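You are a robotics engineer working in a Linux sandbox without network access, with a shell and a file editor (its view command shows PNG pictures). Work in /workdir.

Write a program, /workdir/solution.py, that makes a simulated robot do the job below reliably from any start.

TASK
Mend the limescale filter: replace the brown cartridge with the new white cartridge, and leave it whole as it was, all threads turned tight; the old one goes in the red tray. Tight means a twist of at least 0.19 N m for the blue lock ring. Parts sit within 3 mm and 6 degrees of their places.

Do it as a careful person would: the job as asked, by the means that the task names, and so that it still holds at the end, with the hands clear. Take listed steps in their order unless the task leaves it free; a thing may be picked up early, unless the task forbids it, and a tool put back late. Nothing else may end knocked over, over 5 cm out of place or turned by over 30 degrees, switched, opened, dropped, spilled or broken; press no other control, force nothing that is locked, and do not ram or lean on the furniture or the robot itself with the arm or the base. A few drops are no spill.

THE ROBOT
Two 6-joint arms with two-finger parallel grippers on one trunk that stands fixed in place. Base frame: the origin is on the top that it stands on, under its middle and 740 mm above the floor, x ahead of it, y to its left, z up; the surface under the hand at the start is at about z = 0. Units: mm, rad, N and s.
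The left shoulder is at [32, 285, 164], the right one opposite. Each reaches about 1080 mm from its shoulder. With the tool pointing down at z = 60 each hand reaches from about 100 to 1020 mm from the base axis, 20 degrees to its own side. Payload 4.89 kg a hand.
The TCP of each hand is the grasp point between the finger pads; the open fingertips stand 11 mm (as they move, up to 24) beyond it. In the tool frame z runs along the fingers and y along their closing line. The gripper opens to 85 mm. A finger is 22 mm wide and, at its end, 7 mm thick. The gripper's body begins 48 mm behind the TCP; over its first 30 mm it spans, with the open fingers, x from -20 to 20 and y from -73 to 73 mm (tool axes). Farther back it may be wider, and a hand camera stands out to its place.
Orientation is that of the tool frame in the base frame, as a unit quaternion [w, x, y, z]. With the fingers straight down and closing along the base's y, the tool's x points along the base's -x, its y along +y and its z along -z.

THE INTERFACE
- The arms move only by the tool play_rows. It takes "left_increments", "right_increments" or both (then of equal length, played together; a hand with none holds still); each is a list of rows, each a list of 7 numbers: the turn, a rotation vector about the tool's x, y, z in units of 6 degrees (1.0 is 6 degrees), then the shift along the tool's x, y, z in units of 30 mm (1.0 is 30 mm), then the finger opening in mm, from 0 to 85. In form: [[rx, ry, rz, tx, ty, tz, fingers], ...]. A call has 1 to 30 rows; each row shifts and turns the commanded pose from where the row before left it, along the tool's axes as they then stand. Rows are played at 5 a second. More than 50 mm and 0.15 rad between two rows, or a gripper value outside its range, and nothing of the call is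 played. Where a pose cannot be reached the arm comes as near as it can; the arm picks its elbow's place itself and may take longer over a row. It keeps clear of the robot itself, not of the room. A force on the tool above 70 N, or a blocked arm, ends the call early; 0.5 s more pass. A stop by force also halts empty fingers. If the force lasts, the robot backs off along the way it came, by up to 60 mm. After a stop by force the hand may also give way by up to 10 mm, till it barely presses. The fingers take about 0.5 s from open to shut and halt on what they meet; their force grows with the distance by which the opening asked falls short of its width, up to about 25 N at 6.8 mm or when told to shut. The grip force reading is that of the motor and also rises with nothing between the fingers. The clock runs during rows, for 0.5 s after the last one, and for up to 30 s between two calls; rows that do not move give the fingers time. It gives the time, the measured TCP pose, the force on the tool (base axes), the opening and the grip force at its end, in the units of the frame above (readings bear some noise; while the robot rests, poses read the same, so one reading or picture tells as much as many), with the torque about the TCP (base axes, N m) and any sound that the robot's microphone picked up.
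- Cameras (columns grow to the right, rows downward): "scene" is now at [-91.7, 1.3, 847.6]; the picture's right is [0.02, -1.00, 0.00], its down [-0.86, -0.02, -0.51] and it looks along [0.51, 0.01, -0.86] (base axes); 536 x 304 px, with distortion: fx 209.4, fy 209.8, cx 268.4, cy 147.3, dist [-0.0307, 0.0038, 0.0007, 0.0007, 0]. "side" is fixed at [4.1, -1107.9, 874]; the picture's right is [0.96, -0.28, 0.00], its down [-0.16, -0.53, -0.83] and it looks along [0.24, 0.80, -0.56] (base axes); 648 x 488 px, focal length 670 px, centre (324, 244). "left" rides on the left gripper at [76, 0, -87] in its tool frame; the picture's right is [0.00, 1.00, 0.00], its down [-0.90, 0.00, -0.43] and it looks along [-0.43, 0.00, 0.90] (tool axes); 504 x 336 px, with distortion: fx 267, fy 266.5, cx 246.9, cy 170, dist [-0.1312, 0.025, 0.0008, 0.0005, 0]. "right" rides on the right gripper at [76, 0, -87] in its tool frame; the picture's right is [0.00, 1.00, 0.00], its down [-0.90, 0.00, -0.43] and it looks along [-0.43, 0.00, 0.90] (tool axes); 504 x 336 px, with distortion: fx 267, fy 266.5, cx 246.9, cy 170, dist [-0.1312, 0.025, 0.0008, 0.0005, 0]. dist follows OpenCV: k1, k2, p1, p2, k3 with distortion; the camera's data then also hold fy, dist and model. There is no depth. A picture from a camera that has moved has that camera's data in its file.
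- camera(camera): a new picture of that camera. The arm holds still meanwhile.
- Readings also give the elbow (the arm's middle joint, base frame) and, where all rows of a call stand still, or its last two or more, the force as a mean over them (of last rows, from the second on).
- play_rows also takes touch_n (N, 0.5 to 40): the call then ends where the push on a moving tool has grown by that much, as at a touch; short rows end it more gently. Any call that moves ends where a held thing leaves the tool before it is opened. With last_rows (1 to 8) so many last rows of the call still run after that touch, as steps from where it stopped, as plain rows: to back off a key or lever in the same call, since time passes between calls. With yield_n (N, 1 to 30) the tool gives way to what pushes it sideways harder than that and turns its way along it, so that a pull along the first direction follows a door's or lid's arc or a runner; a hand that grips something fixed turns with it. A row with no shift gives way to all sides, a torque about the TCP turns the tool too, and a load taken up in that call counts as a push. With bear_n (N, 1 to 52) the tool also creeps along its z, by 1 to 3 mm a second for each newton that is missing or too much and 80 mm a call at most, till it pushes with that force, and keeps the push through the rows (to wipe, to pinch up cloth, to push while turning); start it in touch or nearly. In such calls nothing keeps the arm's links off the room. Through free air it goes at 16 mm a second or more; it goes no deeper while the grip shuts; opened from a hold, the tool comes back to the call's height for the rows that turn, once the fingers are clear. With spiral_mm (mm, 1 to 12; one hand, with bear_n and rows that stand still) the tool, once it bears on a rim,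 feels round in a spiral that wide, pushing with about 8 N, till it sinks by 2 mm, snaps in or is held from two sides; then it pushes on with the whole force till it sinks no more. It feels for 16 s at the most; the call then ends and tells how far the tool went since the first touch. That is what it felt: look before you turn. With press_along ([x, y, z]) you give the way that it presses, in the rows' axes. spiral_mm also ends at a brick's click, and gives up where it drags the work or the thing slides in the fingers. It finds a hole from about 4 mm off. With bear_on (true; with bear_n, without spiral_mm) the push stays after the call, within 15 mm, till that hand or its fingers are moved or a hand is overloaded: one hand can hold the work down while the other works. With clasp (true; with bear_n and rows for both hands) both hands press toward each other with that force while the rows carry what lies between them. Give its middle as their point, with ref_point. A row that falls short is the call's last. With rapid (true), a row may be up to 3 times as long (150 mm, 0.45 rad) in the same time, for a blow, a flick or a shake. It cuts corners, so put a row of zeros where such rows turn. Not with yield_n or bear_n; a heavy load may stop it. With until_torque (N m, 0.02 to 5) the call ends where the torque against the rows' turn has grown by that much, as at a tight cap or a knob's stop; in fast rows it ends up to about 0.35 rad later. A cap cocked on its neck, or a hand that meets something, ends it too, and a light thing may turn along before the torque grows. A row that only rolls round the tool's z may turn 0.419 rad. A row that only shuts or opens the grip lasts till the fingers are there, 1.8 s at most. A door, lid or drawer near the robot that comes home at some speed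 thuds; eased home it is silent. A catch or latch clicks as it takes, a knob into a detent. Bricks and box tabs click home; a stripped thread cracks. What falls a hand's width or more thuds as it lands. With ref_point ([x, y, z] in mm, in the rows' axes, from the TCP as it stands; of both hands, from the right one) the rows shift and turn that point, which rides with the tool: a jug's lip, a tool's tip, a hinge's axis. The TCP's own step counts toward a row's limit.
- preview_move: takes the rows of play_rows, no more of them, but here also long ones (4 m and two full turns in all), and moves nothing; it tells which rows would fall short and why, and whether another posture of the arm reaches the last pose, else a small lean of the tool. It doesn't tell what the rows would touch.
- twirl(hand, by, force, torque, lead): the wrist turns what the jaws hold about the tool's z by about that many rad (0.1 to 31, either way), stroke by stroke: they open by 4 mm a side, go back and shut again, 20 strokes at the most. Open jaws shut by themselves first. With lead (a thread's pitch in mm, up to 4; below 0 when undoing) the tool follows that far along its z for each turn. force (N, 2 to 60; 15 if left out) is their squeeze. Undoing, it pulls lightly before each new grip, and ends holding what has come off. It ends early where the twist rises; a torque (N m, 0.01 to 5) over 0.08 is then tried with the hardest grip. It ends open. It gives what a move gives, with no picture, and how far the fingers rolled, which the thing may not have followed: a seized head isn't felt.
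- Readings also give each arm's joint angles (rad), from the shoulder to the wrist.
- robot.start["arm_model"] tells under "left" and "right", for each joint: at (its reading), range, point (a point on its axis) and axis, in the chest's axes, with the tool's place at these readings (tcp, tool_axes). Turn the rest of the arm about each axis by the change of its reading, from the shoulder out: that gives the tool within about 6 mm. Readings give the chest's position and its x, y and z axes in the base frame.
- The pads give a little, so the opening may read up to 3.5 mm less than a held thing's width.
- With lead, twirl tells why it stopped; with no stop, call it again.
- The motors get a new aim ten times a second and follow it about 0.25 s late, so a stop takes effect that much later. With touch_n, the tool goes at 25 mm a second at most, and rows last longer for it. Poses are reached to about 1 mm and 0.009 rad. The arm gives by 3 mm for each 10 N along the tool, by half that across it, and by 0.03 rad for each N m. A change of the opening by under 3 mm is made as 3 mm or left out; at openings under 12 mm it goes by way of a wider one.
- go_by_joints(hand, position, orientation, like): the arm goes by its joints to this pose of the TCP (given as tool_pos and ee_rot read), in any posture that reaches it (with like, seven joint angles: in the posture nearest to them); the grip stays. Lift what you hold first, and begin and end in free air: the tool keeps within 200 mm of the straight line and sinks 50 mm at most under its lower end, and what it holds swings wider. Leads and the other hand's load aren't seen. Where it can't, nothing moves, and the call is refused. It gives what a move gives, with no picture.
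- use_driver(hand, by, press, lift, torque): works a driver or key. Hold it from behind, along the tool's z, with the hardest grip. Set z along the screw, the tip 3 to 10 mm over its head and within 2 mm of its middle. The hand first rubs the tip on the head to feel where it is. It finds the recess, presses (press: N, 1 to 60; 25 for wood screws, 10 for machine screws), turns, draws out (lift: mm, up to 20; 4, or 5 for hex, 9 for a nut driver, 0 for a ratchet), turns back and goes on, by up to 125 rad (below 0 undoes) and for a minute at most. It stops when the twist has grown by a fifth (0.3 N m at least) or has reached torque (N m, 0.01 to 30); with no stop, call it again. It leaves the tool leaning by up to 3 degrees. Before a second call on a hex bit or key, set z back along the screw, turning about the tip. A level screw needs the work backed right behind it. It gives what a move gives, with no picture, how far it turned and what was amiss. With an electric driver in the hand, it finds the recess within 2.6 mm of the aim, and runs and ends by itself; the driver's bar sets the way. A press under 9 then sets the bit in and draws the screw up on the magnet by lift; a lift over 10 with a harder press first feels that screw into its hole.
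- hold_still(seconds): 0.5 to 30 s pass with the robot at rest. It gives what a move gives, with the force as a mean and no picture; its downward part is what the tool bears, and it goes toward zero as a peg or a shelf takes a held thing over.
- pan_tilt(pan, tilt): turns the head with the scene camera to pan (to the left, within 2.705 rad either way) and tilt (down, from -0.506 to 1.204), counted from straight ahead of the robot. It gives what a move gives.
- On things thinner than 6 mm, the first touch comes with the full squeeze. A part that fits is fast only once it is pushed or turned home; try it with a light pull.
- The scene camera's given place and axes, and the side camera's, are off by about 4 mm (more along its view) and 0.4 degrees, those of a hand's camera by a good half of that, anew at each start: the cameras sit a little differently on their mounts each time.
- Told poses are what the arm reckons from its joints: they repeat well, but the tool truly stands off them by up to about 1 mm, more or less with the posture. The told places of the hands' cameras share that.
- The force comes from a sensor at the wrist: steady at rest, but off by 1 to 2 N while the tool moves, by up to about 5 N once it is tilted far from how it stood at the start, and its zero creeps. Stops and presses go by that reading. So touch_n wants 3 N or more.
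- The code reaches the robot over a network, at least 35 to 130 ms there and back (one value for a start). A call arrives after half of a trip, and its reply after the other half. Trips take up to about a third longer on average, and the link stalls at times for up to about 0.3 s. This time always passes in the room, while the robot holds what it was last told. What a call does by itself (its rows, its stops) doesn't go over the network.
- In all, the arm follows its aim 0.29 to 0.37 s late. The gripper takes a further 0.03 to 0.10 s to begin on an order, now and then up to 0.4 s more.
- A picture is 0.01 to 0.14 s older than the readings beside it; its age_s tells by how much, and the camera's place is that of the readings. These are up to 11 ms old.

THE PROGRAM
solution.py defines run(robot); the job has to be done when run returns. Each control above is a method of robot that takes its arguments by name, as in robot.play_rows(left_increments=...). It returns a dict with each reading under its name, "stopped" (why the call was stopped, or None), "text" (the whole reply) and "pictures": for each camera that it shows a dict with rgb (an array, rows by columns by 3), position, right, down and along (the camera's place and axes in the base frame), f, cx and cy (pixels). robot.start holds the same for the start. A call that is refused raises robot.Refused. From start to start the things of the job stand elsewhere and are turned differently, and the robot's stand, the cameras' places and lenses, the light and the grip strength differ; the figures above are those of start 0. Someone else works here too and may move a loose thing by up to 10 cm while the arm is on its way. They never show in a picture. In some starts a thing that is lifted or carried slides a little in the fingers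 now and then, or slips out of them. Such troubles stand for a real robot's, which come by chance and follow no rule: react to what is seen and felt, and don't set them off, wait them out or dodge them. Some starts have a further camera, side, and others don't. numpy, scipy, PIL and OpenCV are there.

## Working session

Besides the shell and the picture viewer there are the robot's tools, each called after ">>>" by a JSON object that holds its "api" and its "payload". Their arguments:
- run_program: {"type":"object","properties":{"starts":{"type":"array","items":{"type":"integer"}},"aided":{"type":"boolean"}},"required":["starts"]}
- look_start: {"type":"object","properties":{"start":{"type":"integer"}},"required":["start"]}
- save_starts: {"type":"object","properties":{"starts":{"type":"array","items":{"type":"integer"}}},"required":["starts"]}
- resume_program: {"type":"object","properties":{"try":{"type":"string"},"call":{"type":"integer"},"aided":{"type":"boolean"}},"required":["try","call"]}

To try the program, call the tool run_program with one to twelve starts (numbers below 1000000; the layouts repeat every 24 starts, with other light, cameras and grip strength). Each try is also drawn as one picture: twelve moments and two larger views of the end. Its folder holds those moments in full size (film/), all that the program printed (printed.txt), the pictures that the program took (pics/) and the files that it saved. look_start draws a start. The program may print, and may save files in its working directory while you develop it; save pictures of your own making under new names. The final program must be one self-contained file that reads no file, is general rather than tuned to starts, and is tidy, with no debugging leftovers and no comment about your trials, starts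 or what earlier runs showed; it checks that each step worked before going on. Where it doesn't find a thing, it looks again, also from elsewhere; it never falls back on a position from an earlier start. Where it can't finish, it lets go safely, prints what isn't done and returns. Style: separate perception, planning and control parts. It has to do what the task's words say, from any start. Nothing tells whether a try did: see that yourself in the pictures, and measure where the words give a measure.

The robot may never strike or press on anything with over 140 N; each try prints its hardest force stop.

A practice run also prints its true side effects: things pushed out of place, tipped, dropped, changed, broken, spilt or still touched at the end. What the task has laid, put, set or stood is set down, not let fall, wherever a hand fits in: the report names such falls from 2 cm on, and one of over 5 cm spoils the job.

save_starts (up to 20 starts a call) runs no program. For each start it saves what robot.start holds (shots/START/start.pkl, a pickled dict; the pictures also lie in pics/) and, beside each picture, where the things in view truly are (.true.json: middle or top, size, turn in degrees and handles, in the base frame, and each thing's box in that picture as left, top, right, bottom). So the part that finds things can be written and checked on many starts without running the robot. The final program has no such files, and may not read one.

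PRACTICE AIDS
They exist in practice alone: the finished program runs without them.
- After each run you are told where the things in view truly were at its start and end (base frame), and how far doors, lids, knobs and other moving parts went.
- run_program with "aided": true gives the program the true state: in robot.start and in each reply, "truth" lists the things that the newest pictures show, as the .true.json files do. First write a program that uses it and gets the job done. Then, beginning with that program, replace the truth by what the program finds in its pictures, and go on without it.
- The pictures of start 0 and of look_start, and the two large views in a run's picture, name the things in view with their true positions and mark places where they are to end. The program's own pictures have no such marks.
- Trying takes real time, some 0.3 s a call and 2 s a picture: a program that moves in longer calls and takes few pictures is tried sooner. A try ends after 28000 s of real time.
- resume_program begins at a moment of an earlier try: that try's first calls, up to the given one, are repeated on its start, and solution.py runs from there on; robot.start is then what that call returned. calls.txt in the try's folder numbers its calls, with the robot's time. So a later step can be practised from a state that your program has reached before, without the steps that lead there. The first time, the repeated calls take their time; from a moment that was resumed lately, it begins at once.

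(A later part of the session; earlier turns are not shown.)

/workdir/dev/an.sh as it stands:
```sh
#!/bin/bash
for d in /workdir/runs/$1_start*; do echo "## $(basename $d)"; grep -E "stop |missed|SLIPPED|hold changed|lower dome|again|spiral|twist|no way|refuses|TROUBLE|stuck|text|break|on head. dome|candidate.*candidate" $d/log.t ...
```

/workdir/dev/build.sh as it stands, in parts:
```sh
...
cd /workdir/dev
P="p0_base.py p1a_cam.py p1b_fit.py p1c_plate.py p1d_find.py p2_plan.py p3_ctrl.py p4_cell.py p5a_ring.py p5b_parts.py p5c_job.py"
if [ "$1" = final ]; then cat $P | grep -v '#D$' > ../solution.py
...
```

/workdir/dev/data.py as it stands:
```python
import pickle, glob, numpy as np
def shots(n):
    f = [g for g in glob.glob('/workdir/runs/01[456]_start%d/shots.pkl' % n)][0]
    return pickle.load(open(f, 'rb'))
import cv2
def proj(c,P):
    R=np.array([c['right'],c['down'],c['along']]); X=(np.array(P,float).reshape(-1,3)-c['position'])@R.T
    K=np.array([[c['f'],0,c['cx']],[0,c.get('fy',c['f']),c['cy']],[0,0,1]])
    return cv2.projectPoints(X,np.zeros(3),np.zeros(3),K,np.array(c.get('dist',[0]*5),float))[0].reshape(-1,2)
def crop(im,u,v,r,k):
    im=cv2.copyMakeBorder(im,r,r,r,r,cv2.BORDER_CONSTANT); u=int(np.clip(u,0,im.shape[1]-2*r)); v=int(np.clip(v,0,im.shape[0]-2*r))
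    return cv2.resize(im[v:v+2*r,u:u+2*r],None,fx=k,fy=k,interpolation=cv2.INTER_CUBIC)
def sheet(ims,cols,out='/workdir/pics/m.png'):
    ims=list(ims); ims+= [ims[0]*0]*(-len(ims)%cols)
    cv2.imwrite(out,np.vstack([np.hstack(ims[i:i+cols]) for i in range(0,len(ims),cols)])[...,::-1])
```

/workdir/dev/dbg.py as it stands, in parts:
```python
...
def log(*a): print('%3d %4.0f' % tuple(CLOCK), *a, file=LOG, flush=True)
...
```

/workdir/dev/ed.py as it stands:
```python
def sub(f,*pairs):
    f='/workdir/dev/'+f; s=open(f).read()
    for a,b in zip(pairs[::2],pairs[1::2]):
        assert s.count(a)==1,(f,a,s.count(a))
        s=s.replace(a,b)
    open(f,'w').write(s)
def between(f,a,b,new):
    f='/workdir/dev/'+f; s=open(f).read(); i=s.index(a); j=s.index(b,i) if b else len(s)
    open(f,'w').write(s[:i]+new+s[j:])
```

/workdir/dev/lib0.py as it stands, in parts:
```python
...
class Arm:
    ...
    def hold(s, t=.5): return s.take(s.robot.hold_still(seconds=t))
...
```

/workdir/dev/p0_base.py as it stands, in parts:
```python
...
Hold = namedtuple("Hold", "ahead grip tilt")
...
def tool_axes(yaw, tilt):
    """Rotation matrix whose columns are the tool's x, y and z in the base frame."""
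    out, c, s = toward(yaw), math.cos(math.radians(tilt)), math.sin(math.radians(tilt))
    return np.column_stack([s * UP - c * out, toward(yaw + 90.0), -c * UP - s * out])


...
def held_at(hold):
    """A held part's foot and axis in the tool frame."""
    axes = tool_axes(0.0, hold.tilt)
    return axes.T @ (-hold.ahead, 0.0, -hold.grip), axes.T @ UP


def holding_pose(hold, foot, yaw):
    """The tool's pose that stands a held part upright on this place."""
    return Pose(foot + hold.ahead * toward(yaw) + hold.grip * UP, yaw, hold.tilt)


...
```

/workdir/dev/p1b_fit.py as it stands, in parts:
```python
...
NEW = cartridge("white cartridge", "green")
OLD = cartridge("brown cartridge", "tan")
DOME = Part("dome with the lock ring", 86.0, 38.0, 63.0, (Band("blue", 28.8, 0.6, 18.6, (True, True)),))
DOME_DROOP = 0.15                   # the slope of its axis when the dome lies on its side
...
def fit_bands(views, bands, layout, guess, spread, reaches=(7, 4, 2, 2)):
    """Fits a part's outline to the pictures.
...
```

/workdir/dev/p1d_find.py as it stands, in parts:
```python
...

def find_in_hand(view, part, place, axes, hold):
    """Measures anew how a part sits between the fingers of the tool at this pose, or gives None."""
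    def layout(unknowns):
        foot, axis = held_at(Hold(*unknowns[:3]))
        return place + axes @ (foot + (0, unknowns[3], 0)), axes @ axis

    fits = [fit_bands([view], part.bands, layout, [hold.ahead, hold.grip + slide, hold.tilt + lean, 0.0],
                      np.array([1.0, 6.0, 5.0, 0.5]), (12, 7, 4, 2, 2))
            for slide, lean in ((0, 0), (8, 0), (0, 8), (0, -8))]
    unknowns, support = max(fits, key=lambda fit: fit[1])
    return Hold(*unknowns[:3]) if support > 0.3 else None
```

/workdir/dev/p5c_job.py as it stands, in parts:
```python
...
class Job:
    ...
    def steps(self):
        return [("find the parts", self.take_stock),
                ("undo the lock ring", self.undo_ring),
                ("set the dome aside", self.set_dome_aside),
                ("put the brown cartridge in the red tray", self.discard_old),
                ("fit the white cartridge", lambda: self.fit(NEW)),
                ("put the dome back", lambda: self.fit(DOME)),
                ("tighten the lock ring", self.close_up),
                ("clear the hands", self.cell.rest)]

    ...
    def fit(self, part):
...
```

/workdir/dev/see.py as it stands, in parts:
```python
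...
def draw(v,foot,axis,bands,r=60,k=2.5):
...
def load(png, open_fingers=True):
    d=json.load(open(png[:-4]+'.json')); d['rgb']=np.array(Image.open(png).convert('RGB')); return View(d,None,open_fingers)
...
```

```bash
cd /workdir && awk '$1>=260 && $1<=356' runs/025_start31/log.txt | sed 's/np.float64//g; s/dome with the lock ring/dome/; s/array//g' | cut -c1-140 | grep -v "truth brown\|truth clear.*tilt 0"; echo; awk '$1>=408 && $1<=442' runs/025_start34/log.txt | sed 's/np.float64//g; s/white cartridge/white/g' | cut -c1-120 | grep -v settle
```

```text
260  371       truth blue lock ring [227.0, 50.0, 71.0] yaw 19.0 tilt 0
260  371 INJECT stop  dome row 3 of 6 [227.4  49.7 175.7] hold [ 0.2 63.3 -0.3]
261  374       truth blue lock ring [227.0, 50.0, 57.0] yaw 22.0 tilt 0
262  375 SLIPPED dome [226.5  50.4 200.6]
267  382    on head? dome 5.8 sup 0.58
270  384 head err [ 0.3 -0.1] yaw 219.1 3
276  392 gripped dome left w 36.8 yaw 30 [ 0.3 62.9 -0.2] F [-0.4 -0.   1.4] off [ 0.7 -0.8 -0.1]
277  394 stuck [-0.4 -0.5 -0.2] [228.1  49.6 110.6]
291  410 ring window left -97.5 37.5
292  410    ring seen (([ 0.2, -0.1]), 'sup 0.73') axis err [ 0.2 -0.4] plate (([ 0.1, -0.1]), 2, '0.2')
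298  420 F [-4.2  2.9 23.9] w 58.0
299  421    break 0.85 [-5.6  1.  17.6]
304  427       truth limescale filter head [227.0, 51.0, 29.0] yaw -131.0 tilt 0
304  427       truth blue lock ring [227.0, 50.0, 61.0] yaw 34.0 tilt 0
305  428       truth blue lock ring [227.0, 51.0, 57.0] yaw 33.0 tilt 0
308  431    loose? twist= 0.61
313  437    head turned 9.4
323  446 ring window left -97.5 37.5
324  446    ring seen (([0.7, 0.2]), 'sup 0.62') axis err [ 0.4 -0.4] plate (([ 0.5, -0.4]), 2, '0.2')
331  460    turned 135 tw -0.27 [-0.7 -2.4  8.4]
339  475    turned 270 tw -0.11 [-1.6 -3.   7.8]
340  476       truth blue lock ring [227.0, 51.0, 60.0] yaw -57.0 tilt 0
342  478       truth blue lock ring [227.0, 51.0, 57.0] yaw -57.0 tilt 0
344  480    pull 0.8
351  487 head err [ 0.5 -0.5] yaw 48.5 3
355  494 gripped dome left w 37.6 yaw 30 [ 0.8 63.1 -0.1] F [-0.7 -0.4  0.5] off [ 1.  -0.2  0.1]
356  498       truth blue lock ring [227.0, 51.0, 72.0] yaw -58.0 tilt 0

408  584 gripped white left w 27.3 yaw 15 [ 0.2 58.4  0. ] F [ 0.9 -0.3 -0.2] off [0.1 0.  0.4]
408  584 INJECT stop  white row 2 of 3 [293.8 229.6 105. ] hold [ 0.2 58.4  0. ]
412  592       truth white [313.0, 21.0, 97.0] yaw -53.0 tilt 0
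413  592 in hand white [ 0.2 58.4  0. ] -> None true centre [ 0.3  0.3 59.3]
413  592 head err [-0.7 -0.1] yaw -35.1 3
414  594       truth white [282.0, 12.0, 86.0] yaw -51.0 tilt 26
416  596       truth white [280.0, 12.0, 85.0] yaw -54.0 tilt 28
417  597 lower white short 21.0 F [ 0.5  0.  -0.6]
418  598    again short 21.3 F [ 0.9 -0.9  0.3]
419  598 in hand white [ 0.2 58.4  0. ] -> None true centre [-11.    0.7  35.7]
420  616       truth white [275.0, 11.0, 84.0] yaw -53.0 tilt 28
420  616    spiral short 17.7 F [-0.8 -1.3  6.8] off [-4.6 -0.3] None
421  616 in hand white [ 0.2 58.4  0. ] -> None true centre [-9.6  0.3 34.3]
422  633       truth white [273.0, 9.0, 82.0] yaw -55.0 tilt 37
422  633    spiral short 13.6 F [-0.4 -2.2  6.8] off [-9.1 -3.7] None
423  633 in hand white [ 0.2 58.4  0. ] -> None true centre [-11.9  -0.3  32.5]
424  648       truth white [268.0, 11.0, 80.0] yaw -59.0 tilt 50
424  648    spiral short 6.5 F [-0.3 -1.   6.2] off [-18.9  -4.3] stopped in row 1 (left hand): it sank and bears again,
425  649       truth white [267.0, 11.0, 97.0] yaw -59.0 tilt 50
427  651       truth white [330.0, 26.0, 129.0] yaw -64.0 tilt 49
428  651 in hand white [ 0.2 58.4  0. ] -> [ 1.  83.3 -4. ] true centre [-17.7   0.5  27.3]
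428  651    hold changed [ 0.2 58.4  0. ] [ 1.  83.3 -4. ]
428  651 spot [429.3   8.9   0. ]
430  655       truth white [449.0, 15.0, 97.0] yaw -65.0 tilt 53
431  655 in hand white [ 1.  83.3 -4. ] -> [ 1.4 83.8 -0.3] true centre [-17.6   0.5  27.5]
431  655    hold changed [ 1.  83.3 -4. ] [ 1.4 83.8 -0.3]
432  656       truth white [448.0, 14.0, 82.0] yaw -64.0 tilt 49
433  660       truth white [447.0, 14.0, 45.0] yaw -64.0 tilt 49
433  660 set down white False dz -11.3 [ 1.1 -0.6 -1.2]
434  662       truth white [449.0, 15.0, 97.0] yaw -65.0 tilt 53
434  662 spot [423.9  50.3   0. ]
436  664       truth white [442.0, 56.0, 97.0] yaw -64.0 tilt 49
439  666 in hand white [ 1.4 83.8 -0.3] -> [ 1.8 82.6 -5.2] true centre [-17.3   0.4  27.3]
439  666    hold changed [ 1.4 83.8 -0.3] [ 1.8 82.6 -5.2]
440  667       truth white [444.0, 56.0, 82.0] yaw -65.0 tilt 54
441  672       truth white [445.0, 56.0, 45.0] yaw -65.0 tilt 54
441  672 set down white False dz -12.3 [ 0.2  0.3 -0.9]
442  673       truth white [442.0, 55.0, 96.0] yaw -64.0 tilt 49
442  673 spot [407.9  88.9   0. ]
```

```bash
cd /workdir && grep -h " F \[.* w \|break" runs/023_start25/log.txt runs/023_start46/log.txt | cut -c1-80; grep "turned .* tw" runs/023_start25/log.txt | head -3 | cut -c1-80; cd dev; ls ../runs/025_start34/pics/ | grep png | awk -F_ '$1>=405' | tr '\n' ' '; cat t_h.py
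```

```text
162  200 F [-2.4  1.2 21.2] w 56.8
163  201    break 0.35 [ 1.3 -0.4 10.2]
148  197 F [-2.  -0.5 13.8] w 56.5
149  199    break 0.42 [-2.8 -1.1 11.1]
172  218    turned 195 tw -0.16 [1.1 1.  4.2]
180  232    turned 292 tw -0.00 [1.8 2.4 4.3]
188  244    turned 390 tw -0.10 [0.9 1.4 4. ]
408_left.png 413_left.png 418_left.png 432_left.png 435_left.png 443_left.png 448_left.png 458_left.png 464_left.png 467_left.png 469_left.png 475_left.png 478_left.png 486_left.png 492_left.png 501_left.png 509_left.png 515_left.png 523_left.png 530_left.png 536_left.png 544_left.png 550_left.png import sys,time; sys.path.insert(0,'/workdir/dev')
from data import *
for f in ('p0_base','p1a_cam','p1b_fit'): exec(open('/workdir/dev/%s.py'%f).read())
ims=[]
g=np.stack(np.meshgrid(np.arange(-75,75,.5),np.arange(-55,55,.5)),-1)
for n in range(24):
    S=shots(n); t=S[-1]['truth']['limescale filter head']; s=[s for s in S if s['tag']=='ring'][(n*3)%8]; v=View(s['pic'])
    P=at(t['centre'],4)+g[...,:1]*toward(t['yaw'])+g[...,1:]*toward(t['yaw']+90)
    ims.append(v.sample(v.rgb,v.project(P)).astype(np.uint8))
ims.append(np.mean(ims,0).astype(np.uint8))
sheet(ims,5); print(t)
```

```bash
cd /workdir/dev && cat > t_ih.py <<'EOF'
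from see import *
M=np.array([[0,1,0],[-.902,0,-.431],[-.431,0,.902]])
def tool(v):
    A=v.axes.T@M; return v.place-A@(76,0,-87),A
def fits(view,part,hold,starts):
    place,axes=tool(view)
    def layout(u):
        foot,axis=held_at(Hold(*u[:3])); return place+axes@(foot+(0,u[3],0)),axes@axis
    return sorted([fit_bands([view],part.bands,layout,[hold.ahead,hold.grip+s,hold.tilt+l,0.],np.array([1.,6.,5.,.5]),(12,7,4,2,2)) for s,l in starts],key=lambda f:-f[1])
ims=[]
for n in (413,418,432,435,443,448,458):
    v=load('/workdir/runs/025_start34/pics/%d_left.png'%n,False); t=time.time()
    F=fits(v,NEW,Hold(0,58,0),[(s,l) for s in (0,8,18,28,38) for l in (0,-8,8,-20,20,-35,35,-50,50)])
    print(n,[(f[0][:3].round().tolist(),round(f[1],2)) for f in F[:1]+F[3:12:4]],'%.1f'%(time.time()-t))
    p,A=tool(v); foot,ax=held_at(Hold(*F[0][0][:3])); ims.append(draw(v,p+A@foot,A@ax,NEW.bands,80,2))
sheet(ims,4)
EOF
python3 t_ih.py
```

```text
413 [([0.0, 58.0, 0.0], np.float64(0.0)), ([0.0, 58.0, -20.0], np.float64(0.0)), ([0.0, 58.0, -50.0], np.float64(0.0)), ([0.0, 66.0, 8.0], np.float64(0.0))] 0.5
418 [([0.0, 58.0, 0.0], np.float64(0.0)), ([0.0, 58.0, -20.0], np.float64(0.0)), ([0.0, 58.0, -50.0], np.float64(0.0)), ([0.0, 66.0, 8.0], np.float64(0.0))] 0.6
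432 [([-0.0, 51.0, 7.0], np.float64(0.03)), ([0.0, 58.0, -20.0], np.float64(0.0)), ([0.0, 58.0, -50.0], np.float64(0.0)), ([0.0, 66.0, 8.0], np.float64(0.0))] 0.6
435 [([0.0, 58.0, 0.0], np.float64(0.0)), ([0.0, 58.0, -20.0], np.float64(0.0)), ([0.0, 58.0, -50.0], np.float64(0.0)), ([0.0, 66.0, 8.0], np.float64(0.0))] 0.6
443 [([-0.0, 54.0, 33.0], np.float64(0.03)), ([-0.0, 61.0, -20.0], np.float64(0.03)), ([0.0, 62.0, -0.0], np.float64(0.02)), ([0.0, 59.0, 20.0], np.float64(0.01))] 0.9
448 [([0.0, 122.0, 0.0], np.float64(0.94)), ([0.0, 122.0, 1.0], np.float64(0.93)), ([0.0, 52.0, 0.0], np.float64(0.41)), ([-0.0, 51.0, -1.0], np.float64(0.39))] 1.4
458 [([0.0, 101.0, 0.0], np.float64(0.8)), ([0.0, 101.0, 0.0], np.float64(0.8)), ([0.0, 83.0, -4.0], np.float64(0.29)), ([-0.0, 78.0, -6.0], np.float64(0.24))] 1.9
```

View /workdir/pics/m.png

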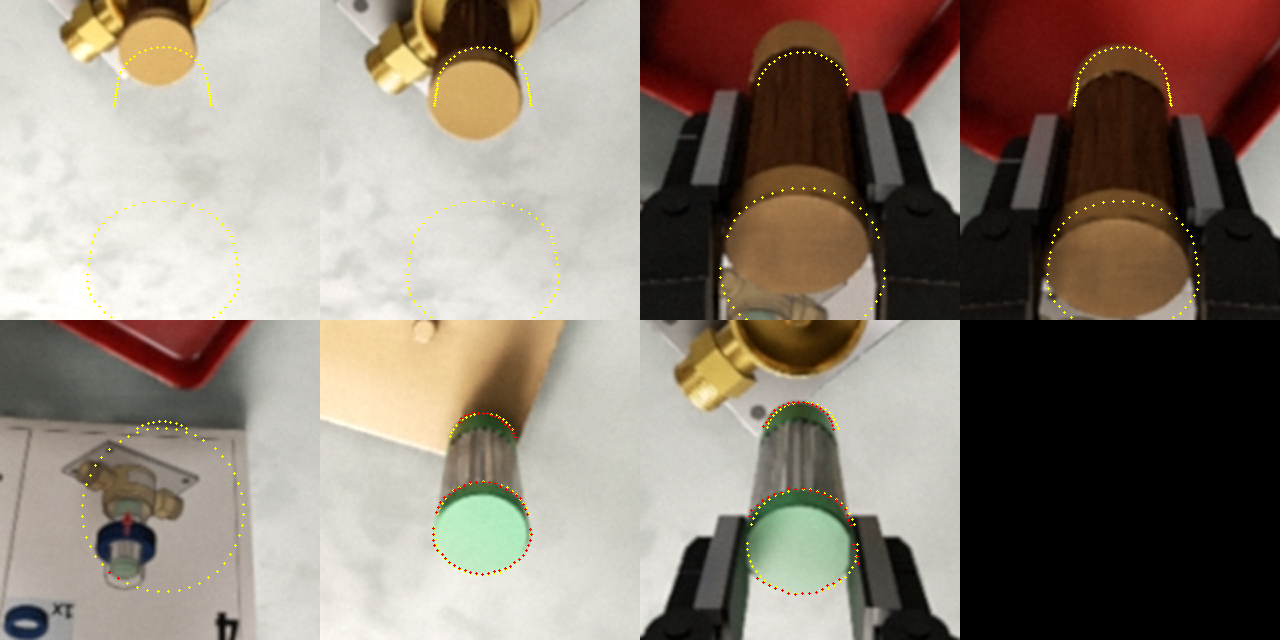

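```bash
cd /workdir/dev && sed -i 's/for n in (413,418,432,435,443,448,458)/for n in (464,467,469,475,478,486,492,501)/; s/for s in (0,8,18,28,38) for l in (0,-8,8,-20,20,-35,35,-50,50)/for s in (0,12,24,36) for l in (0,-12,12,-28,28,-45,45,-62,62)/' t_ih.py && python3 t_ih.py | sed 's/np.float64//g'
```

```text
464 [([1.0, 103.0, 24.0], (0.37)), ([1.0, 85.0, -2.0], (0.29)), ([1.0, 62.0, 21.0], (0.24)), ([1.0, 51.0, 52.0], (0.21))] 1.7
467 [([1.0, 99.0, 24.0], (0.35)), ([0.0, 84.0, 0.0], (0.3)), ([-0.0, 86.0, 3.0], (0.26)), ([-0.0, 64.0, 20.0], (0.2))] 1.6
469 [([1.0, 101.0, 24.0], (0.35)), ([0.0, 86.0, 1.0], (0.28)), ([1.0, 97.0, 6.0], (0.23)), ([0.0, 62.0, 20.0], (0.21))] 1.6
475 [([2.0, 104.0, 23.0], (0.38)), ([1.0, 106.0, 23.0], (0.33)), ([1.0, 97.0, 22.0], (0.21)), ([-0.0, 55.0, 16.0], (0.15))] 1.5
478 [([1.0, 56.0, 79.0], (0.36)), ([0.0, 87.0, -2.0], (0.3)), ([1.0, 94.0, 13.0], (0.25)), ([0.0, 90.0, -25.0], (0.16))] 1.6
486 [([1.0, 56.0, 80.0], (0.38)), ([1.0, 107.0, 23.0], (0.33)), ([0.0, 85.0, -11.0], (0.24)), ([0.0, 90.0, -26.0], (0.19))] 1.6
492 [([1.0, 56.0, 79.0], (0.36)), ([1.0, 106.0, 23.0], (0.33)), ([2.0, 103.0, 23.0], (0.29)), ([0.0, 90.0, -24.0], (0.18))] 1.6
501 [([2.0, 105.0, 23.0], (0.35)), ([1.0, 106.0, 23.0], (0.33)), ([1.0, 105.0, 23.0], (0.3)), ([-1.0, 41.0, 10.0], (0.19))] 1.5
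```

View /workdir/pics/m.png

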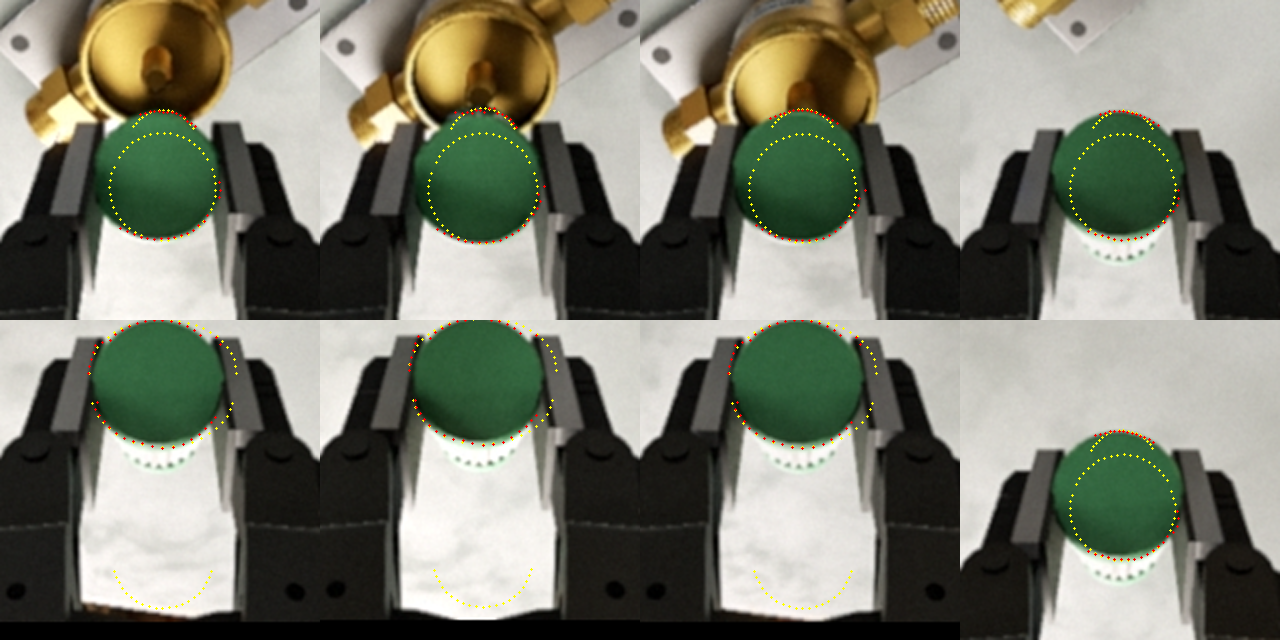

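```bash
cd /workdir && grep -h "in hand" runs/02[235]*/log.txt | grep -c .; grep "in hand.*None" runs/02[235]*/log.txt | cut -c1-150 | grep -v 025_start34; cd dev; cat > t_ih2.py <<'EOF'
from see import *
import re,pickle
M=np.array([[0,1,0],[-.902,0,-.431],[-.431,0,.902]])
def tool(v):
    A=v.axes.T@M; return v.place-A@(76,0,-87),A
cases=[]
for d in sorted(glob.glob('/workdir/runs/02[235]_start*')):
    if not os.path.exists(d+'/log.txt'): continue
    calls=[l.split() for l in open(d+'/calls.txt')]; cams=[int(c[0]) for c in calls if c[-1]=='camera']
    fs=sorted([f for f in glob.glob(d+'/pics/*.png') if not os.path.basename(f).startswith('000')],key=lambda f:int(os.path.basename(f).split('_')[0]))
    assert len(fs)==len(cams),(d,len(fs),len(cams))
    for l in open(d+'/log.txt'):
        if 'in hand' in l:
            n=int(l.split()[0]); part=DOME if 'dome' in l else NEW if 'white' in l else OLD
            vs=[np.array(x.split(),float) for x in re.findall(r'\[([^\]]*)\]',l)]
            cases.append((d[-11:],n,fs[cams.index(n)],part.name,vs[0],vs[-1]))
pickle.dump(cases,open('inhand.pkl','wb')); print(len(cases))
EOF
python3 t_ih2.py
cat > t_ih3.py <<'EOF'
from see import *
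import pickle
M=np.array([[0,1,0],[-.902,0,-.431],[-.431,0,.902]])
def tool(v):
    A=v.axes.T@M; return v.place-A@(76,0,-87),A
P={p.name:p for p in (NEW,OLD,DOME)}; res={}
for run,n,f,name,hold,true in pickle.load(open('inhand.pkl','rb')):
    if run in('022_start27','022_start44') and n>400: continue
    v=load(f,False); p,A=tool(v); part=P[name]; t=time.time(); SUP=[]
    h=find_in_hand(v,part,p,A,Hold(*hold)); t=time.time()-t
    err=None if h is None else np.linalg.norm((held_at(h)[0]+held_at(h)[1]*part.length/2-true)[::2])
    kind=(name[:5],'up' if abs(hold[2])<20 else 'lying' if abs(hold[2])>82 else 'slant')
    res.setdefault(kind,[]).append(round(float(SUP[-1]),2))
    if err is None or err>3 or t>.8: print(run,n,kind,hold,h and np.array(h),err and round(err,1),SUP[-1].round(2),'%.1fs'%t)
for k,v in res.items(): print(k,sorted(v))
EOF
python3 - <<'EOF'
from ed import *
between('p1d_find.py','def find_in_hand(',None,'''def find_in_hand(view, part, place, axes, hold):
    """Measures anew how a part sits between the fingers of the tool at this pose, or gives None."""
    def layout(unknowns):
        foot, axis = held_at(Hold(*unknowns[:3]))
        return place + axes @ (foot + (0, unknowns[3], 0)), axes @ axis

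    def best_fit(slides, leans, doubt):
        guesses = [swung(hold._replace(grip=hold.grip + slide), lean) for slide in slides for lean in leans]
        return max((fit_bands([view], part.bands, layout, [*guess[:3], 0.0], np.array([doubt, 6.0, 5.0, 0.5]), (12, 7, 4, 2, 2))
                    for guess in guesses), key=lambda fit: fit[1])

    unknowns, support = best_fit((0, 8), (0, -8, 8), 1.0)
    if support < 0.5:
        far, far_support = best_fit((0, 12, 24, 36), (0, -14, 14, -30, 30, -46, 46), 4.0)
        if far_support > support + 0.15:
            unknowns, support = far, far_support
    SUP.append(support)  #T
    return Hold(*unknowns[:3]) if support > 0.4 else None
''')
sub('p0_base.py','def holding_pose(','''def swung(hold, angle):
    """The hold after the part has swung by this angle about the ends of the finger pads."""
    pivot = np.array([0.0, 0.0, 12.0])
    ahead, _, grip = tool_axes(0.0, hold.tilt + angle) @ -pivot + tool_axes(0.0, hold.tilt) @ pivot
    return Hold(hold.ahead + ahead, hold.grip + grip, hold.tilt + angle)


def holding_pose(''')
EOF
python3 t_ih3.py
```

```text
127
127Traceback (most recent call last):
  File "/workdir/dev/t_ih3.py", line 10, in <module>
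    h=find_in_hand(v,part,p,A,Hold(*hold)); t=time.time()-t
  File "<string>", line 139, in find_in_hand
NameError: name 'SUP' is not defined. Did you mean: 'UP'?
```

```bash
cd /workdir/dev && sed -i 's/^import pickle$/import pickle, see; see.SUP=SUP=[]/; s/; SUP=\[\]$//' t_ih3.py && python3 t_ih3.py
```

```text
022_start26 282 ('dome ', 'up') [ 0.3 63.4 -0.1] [ 0.08 70.05  3.3 ] 7.0 0.65 0.2s
022_start26 306 ('brown', 'up') [ 0.7 58.5 -0.2] [-1.42 63.77  0.51] 5.4 0.65 0.2s
022_start26 355 ('white', 'slant') [-10.   66.9 -45.1] [-13.56  70.42 -42.61] 4.7 0.61 0.3s
022_start26 373 ('white', 'up') [ 0.3 57.9  0.3] [-1.13 62.5   1.33] 4.4 0.49 1.3s
022_start27 325 ('white', 'lying') [-12.8  38.1 -91.2] [ -7.77  39.34 -90.38] 4.8 0.95 0.2s
022_start27 347 ('white', 'lying') [-12.8  37.5 -91.9] [ -8.14  38.64 -90.49] 4.9 0.95 0.2s
022_start27 367 ('white', 'lying') [-13.8  37.4 -92.2] [ -9.61  37.94 -90.75] 4.9 0.92 0.2s
023_start25 275 ('dome ', 'up') [ 0.2 63.8  0.2] [-1.49 58.13 -5.11] 5.5 0.66 0.2s
023_start25 299 ('brown', 'up') [ 0.  57.7  0.2] [ 2.83 54.56  0.78] 3.4 0.47 1.4s
023_start25 318 ('white', 'up') [ 0.4 57.9  0.3] [ 2.95 54.9   0.33] 4.4 0.69 0.3s
023_start25 337 ('dome ', 'up') [-0.1 63.2  0.1] [-1.91 57.85 -5.62] 5.8 0.71 0.2s
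023_start27 323 ('white', 'lying') [-13.3  38.2 -91.5] [ -8.33  39.27 -90.54] 5.8 0.98 0.2s
023_start27 341 ('white', 'slant') [12.  57.3 76.8] [ 8.47 56.49 76.39] 4.8 0.91 0.2s
023_start27 361 ('white', 'up') [ 0.3 58.3  0.1] [ 1.3  54.62  1.38] 4.9 0.67 0.2s
023_start27 386 ('dome ', 'up') [ 0.3 62.8  0.3] [-1.72 56.98 -2.78] 6.1 0.79 0.2s
023_start30 230 ('dome ', 'up') [-0.2 63.6 -0. ] [-2.3  68.31 -2.5 ] 5.0 0.76 0.2s
023_start30 256 ('brown', 'up') [-0.4 57.8 -0. ] [-0.5  64.77  0.41] 7.0 0.71 0.2s
023_start30 280 ('white', 'slant') [ -9.3  67.9 -44.4] [-11.56  72.88 -41.79] 4.9 0.46 1.1s
023_start30 302 ('white', 'up') [ 0.5 58.  -0.2] [ 0.62 63.89  0.72] 6.2 0.87 0.2s
023_start30 329 ('dome ', 'up') [ 0.1 63.5 -0.2] [ 1.83 70.92  1.87] 7.5 0.77 0.2s
023_start32 276 ('brown', 'up') [ 0.1 58.3 -0.1] [ 3.15 55.75  0.82] 3.6 0.77 0.3s
023_start32 302 ('white', 'slant') [ -9.6  67.1 -44.5] [ -9.48  66.87 -47.47] 3.0 0.52 0.3s
023_start32 322 ('white', 'up') [ 0.4 57.3  0.2] [ 2.77 55.42  1.13] 3.9 0.78 0.3s
023_start44 402 ('white', 'up') [-0.1 57.7  0.4] [-0.13 62.7   0.59] 3.8 0.57 0.3s
023_start46 259 ('brown', 'up') [ 0.1 58.2  0. ] [ 1.16 60.76  0.91] 3.1 0.74 0.2s
025_start29 487 ('dome ', 'up') [ 0.5 62.6 -0.3] [-1.58 60.19 -1.77] 3.4 0.8 0.2s
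025_start31 448 ('brown', 'up') [-0.5 58.3 -0.1] [-1.76 61.88  0.52] 2.4 0.44 1.4s
025_start34 413 ('white', 'up') [ 0.2 58.4  0. ] [  0.4 100.5   0.3] 3.2 0.8 1.5s
025_start34 419 ('white', 'up') [ 0.2 58.4  0. ] [10.13 75.58 42.82] 7.2 0.67 1.4s
025_start34 421 ('white', 'up') [ 0.2 58.4  0. ] [ 9.49 73.09 43.27] 7.9 0.63 1.5s
025_start34 423 ('white', 'up') [ 0.2 58.4  0. ] [10.11 76.24 28.92] 6.3 0.78 1.3s
025_start34 428 ('white', 'up') [ 0.2 58.4  0. ] [11.75 75.13 42.13] 8.3 0.76 1.4s
025_start34 431 ('white', 'up') [ 1.  83.3 -4. ] [12.02 73.95 48.23] 5.5 0.62 1.4s
025_start34 439 ('white', 'up') [ 1.4 83.8 -0.3] [11.24 77.95 28.54] 15.5 0.72 1.4s
025_start34 445 ('white', 'up') [ 1.8 82.6 -5.2] [11.6  77.19 36.61] 11.1 0.69 1.5s
025_start34 453 ('white', 'up') [ 2.2 82.7 -1.1] [11.83 75.67 42.89] 8.1 0.75 1.4s
025_start34 461 ('white', 'up') [ 2.6 82.2 -4.3] [11.68 74.81 42.01] 7.6 0.72 1.4s
025_start34 467 ('white', 'up') [ 2.9 83.2  1.4] [11.21 78.1  28.57] 15.4 0.71 1.5s
025_start34 475 ('white', 'up') [ 3.2 81.8 -2.1] [11.25 77.88 28.  ] 15.7 0.59 1.5s
025_start34 481 ('white', 'up') [ 3.4 81.5 -4.4] [11.64 74.79 42.06] 8.3 0.74 1.4s
025_start34 487 ('white', 'up') [ 3.7 82.3  0.7] [11.23 77.85 28.61] 15.3 0.69 1.5s
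025_start34 495 ('white', 'up') [ 4.  81.4 -2. ] [ 8.11 81.44  6.7 ] 25.3 0.54 0.3s
025_start34 501 ('white', 'up') [ 4.5 82.1  2.1] [ 8.58 80.88  8.59] 25.0 0.57 0.3s
025_start36 316 ('white', 'up') [ 0.2 58.7  0.3] [ 3.09 57.75 -0.22] 3.8 0.58 0.3s
025_start36 401 ('dome ', 'slant') [-10.4  65.1 -56.9] [ -9.7   82.58 -61.37] 5.0 0.81 0.3s
025_start36 419 ('dome ', 'up') [-0.3 63.1  0. ] [ 2.12 58.   -4.72] 5.1 0.64 0.3s
('dome ', 'up') [0.57, 0.59, 0.64, 0.64, 0.64, 0.65, 0.66, 0.66, 0.66, 0.69, 0.69, 0.71, 0.71, 0.71, 0.71, 0.73, 0.74, 0.75, 0.75, 0.76, 0.77, 0.79, 0.79, 0.79, 0.8, 0.81, 0.92]
('brown', 'up') [0.44, 0.47, 0.55, 0.57, 0.6, 0.62, 0.63, 0.65, 0.67, 0.71, 0.74, 0.74, 0.75, 0.77, 0.81]
('white', 'slant') [0.46, 0.52, 0.61, 0.88, 0.89, 0.91]
('white', 'up') [0.49, 0.54, 0.57, 0.57, 0.58, 0.59, 0.62, 0.63, 0.67, 0.67, 0.67, 0.69, 0.69, 0.69, 0.71, 0.71, 0.72, 0.72, 0.74, 0.74, 0.75, 0.76, 0.76, 0.78, 0.78, 0.79, 0.8, 0.87]
('white', 'lying') [0.86, 0.9, 0.92, 0.93, 0.95, 0.95, 0.98]
('dome ', 'slant') [0.76, 0.81]
```

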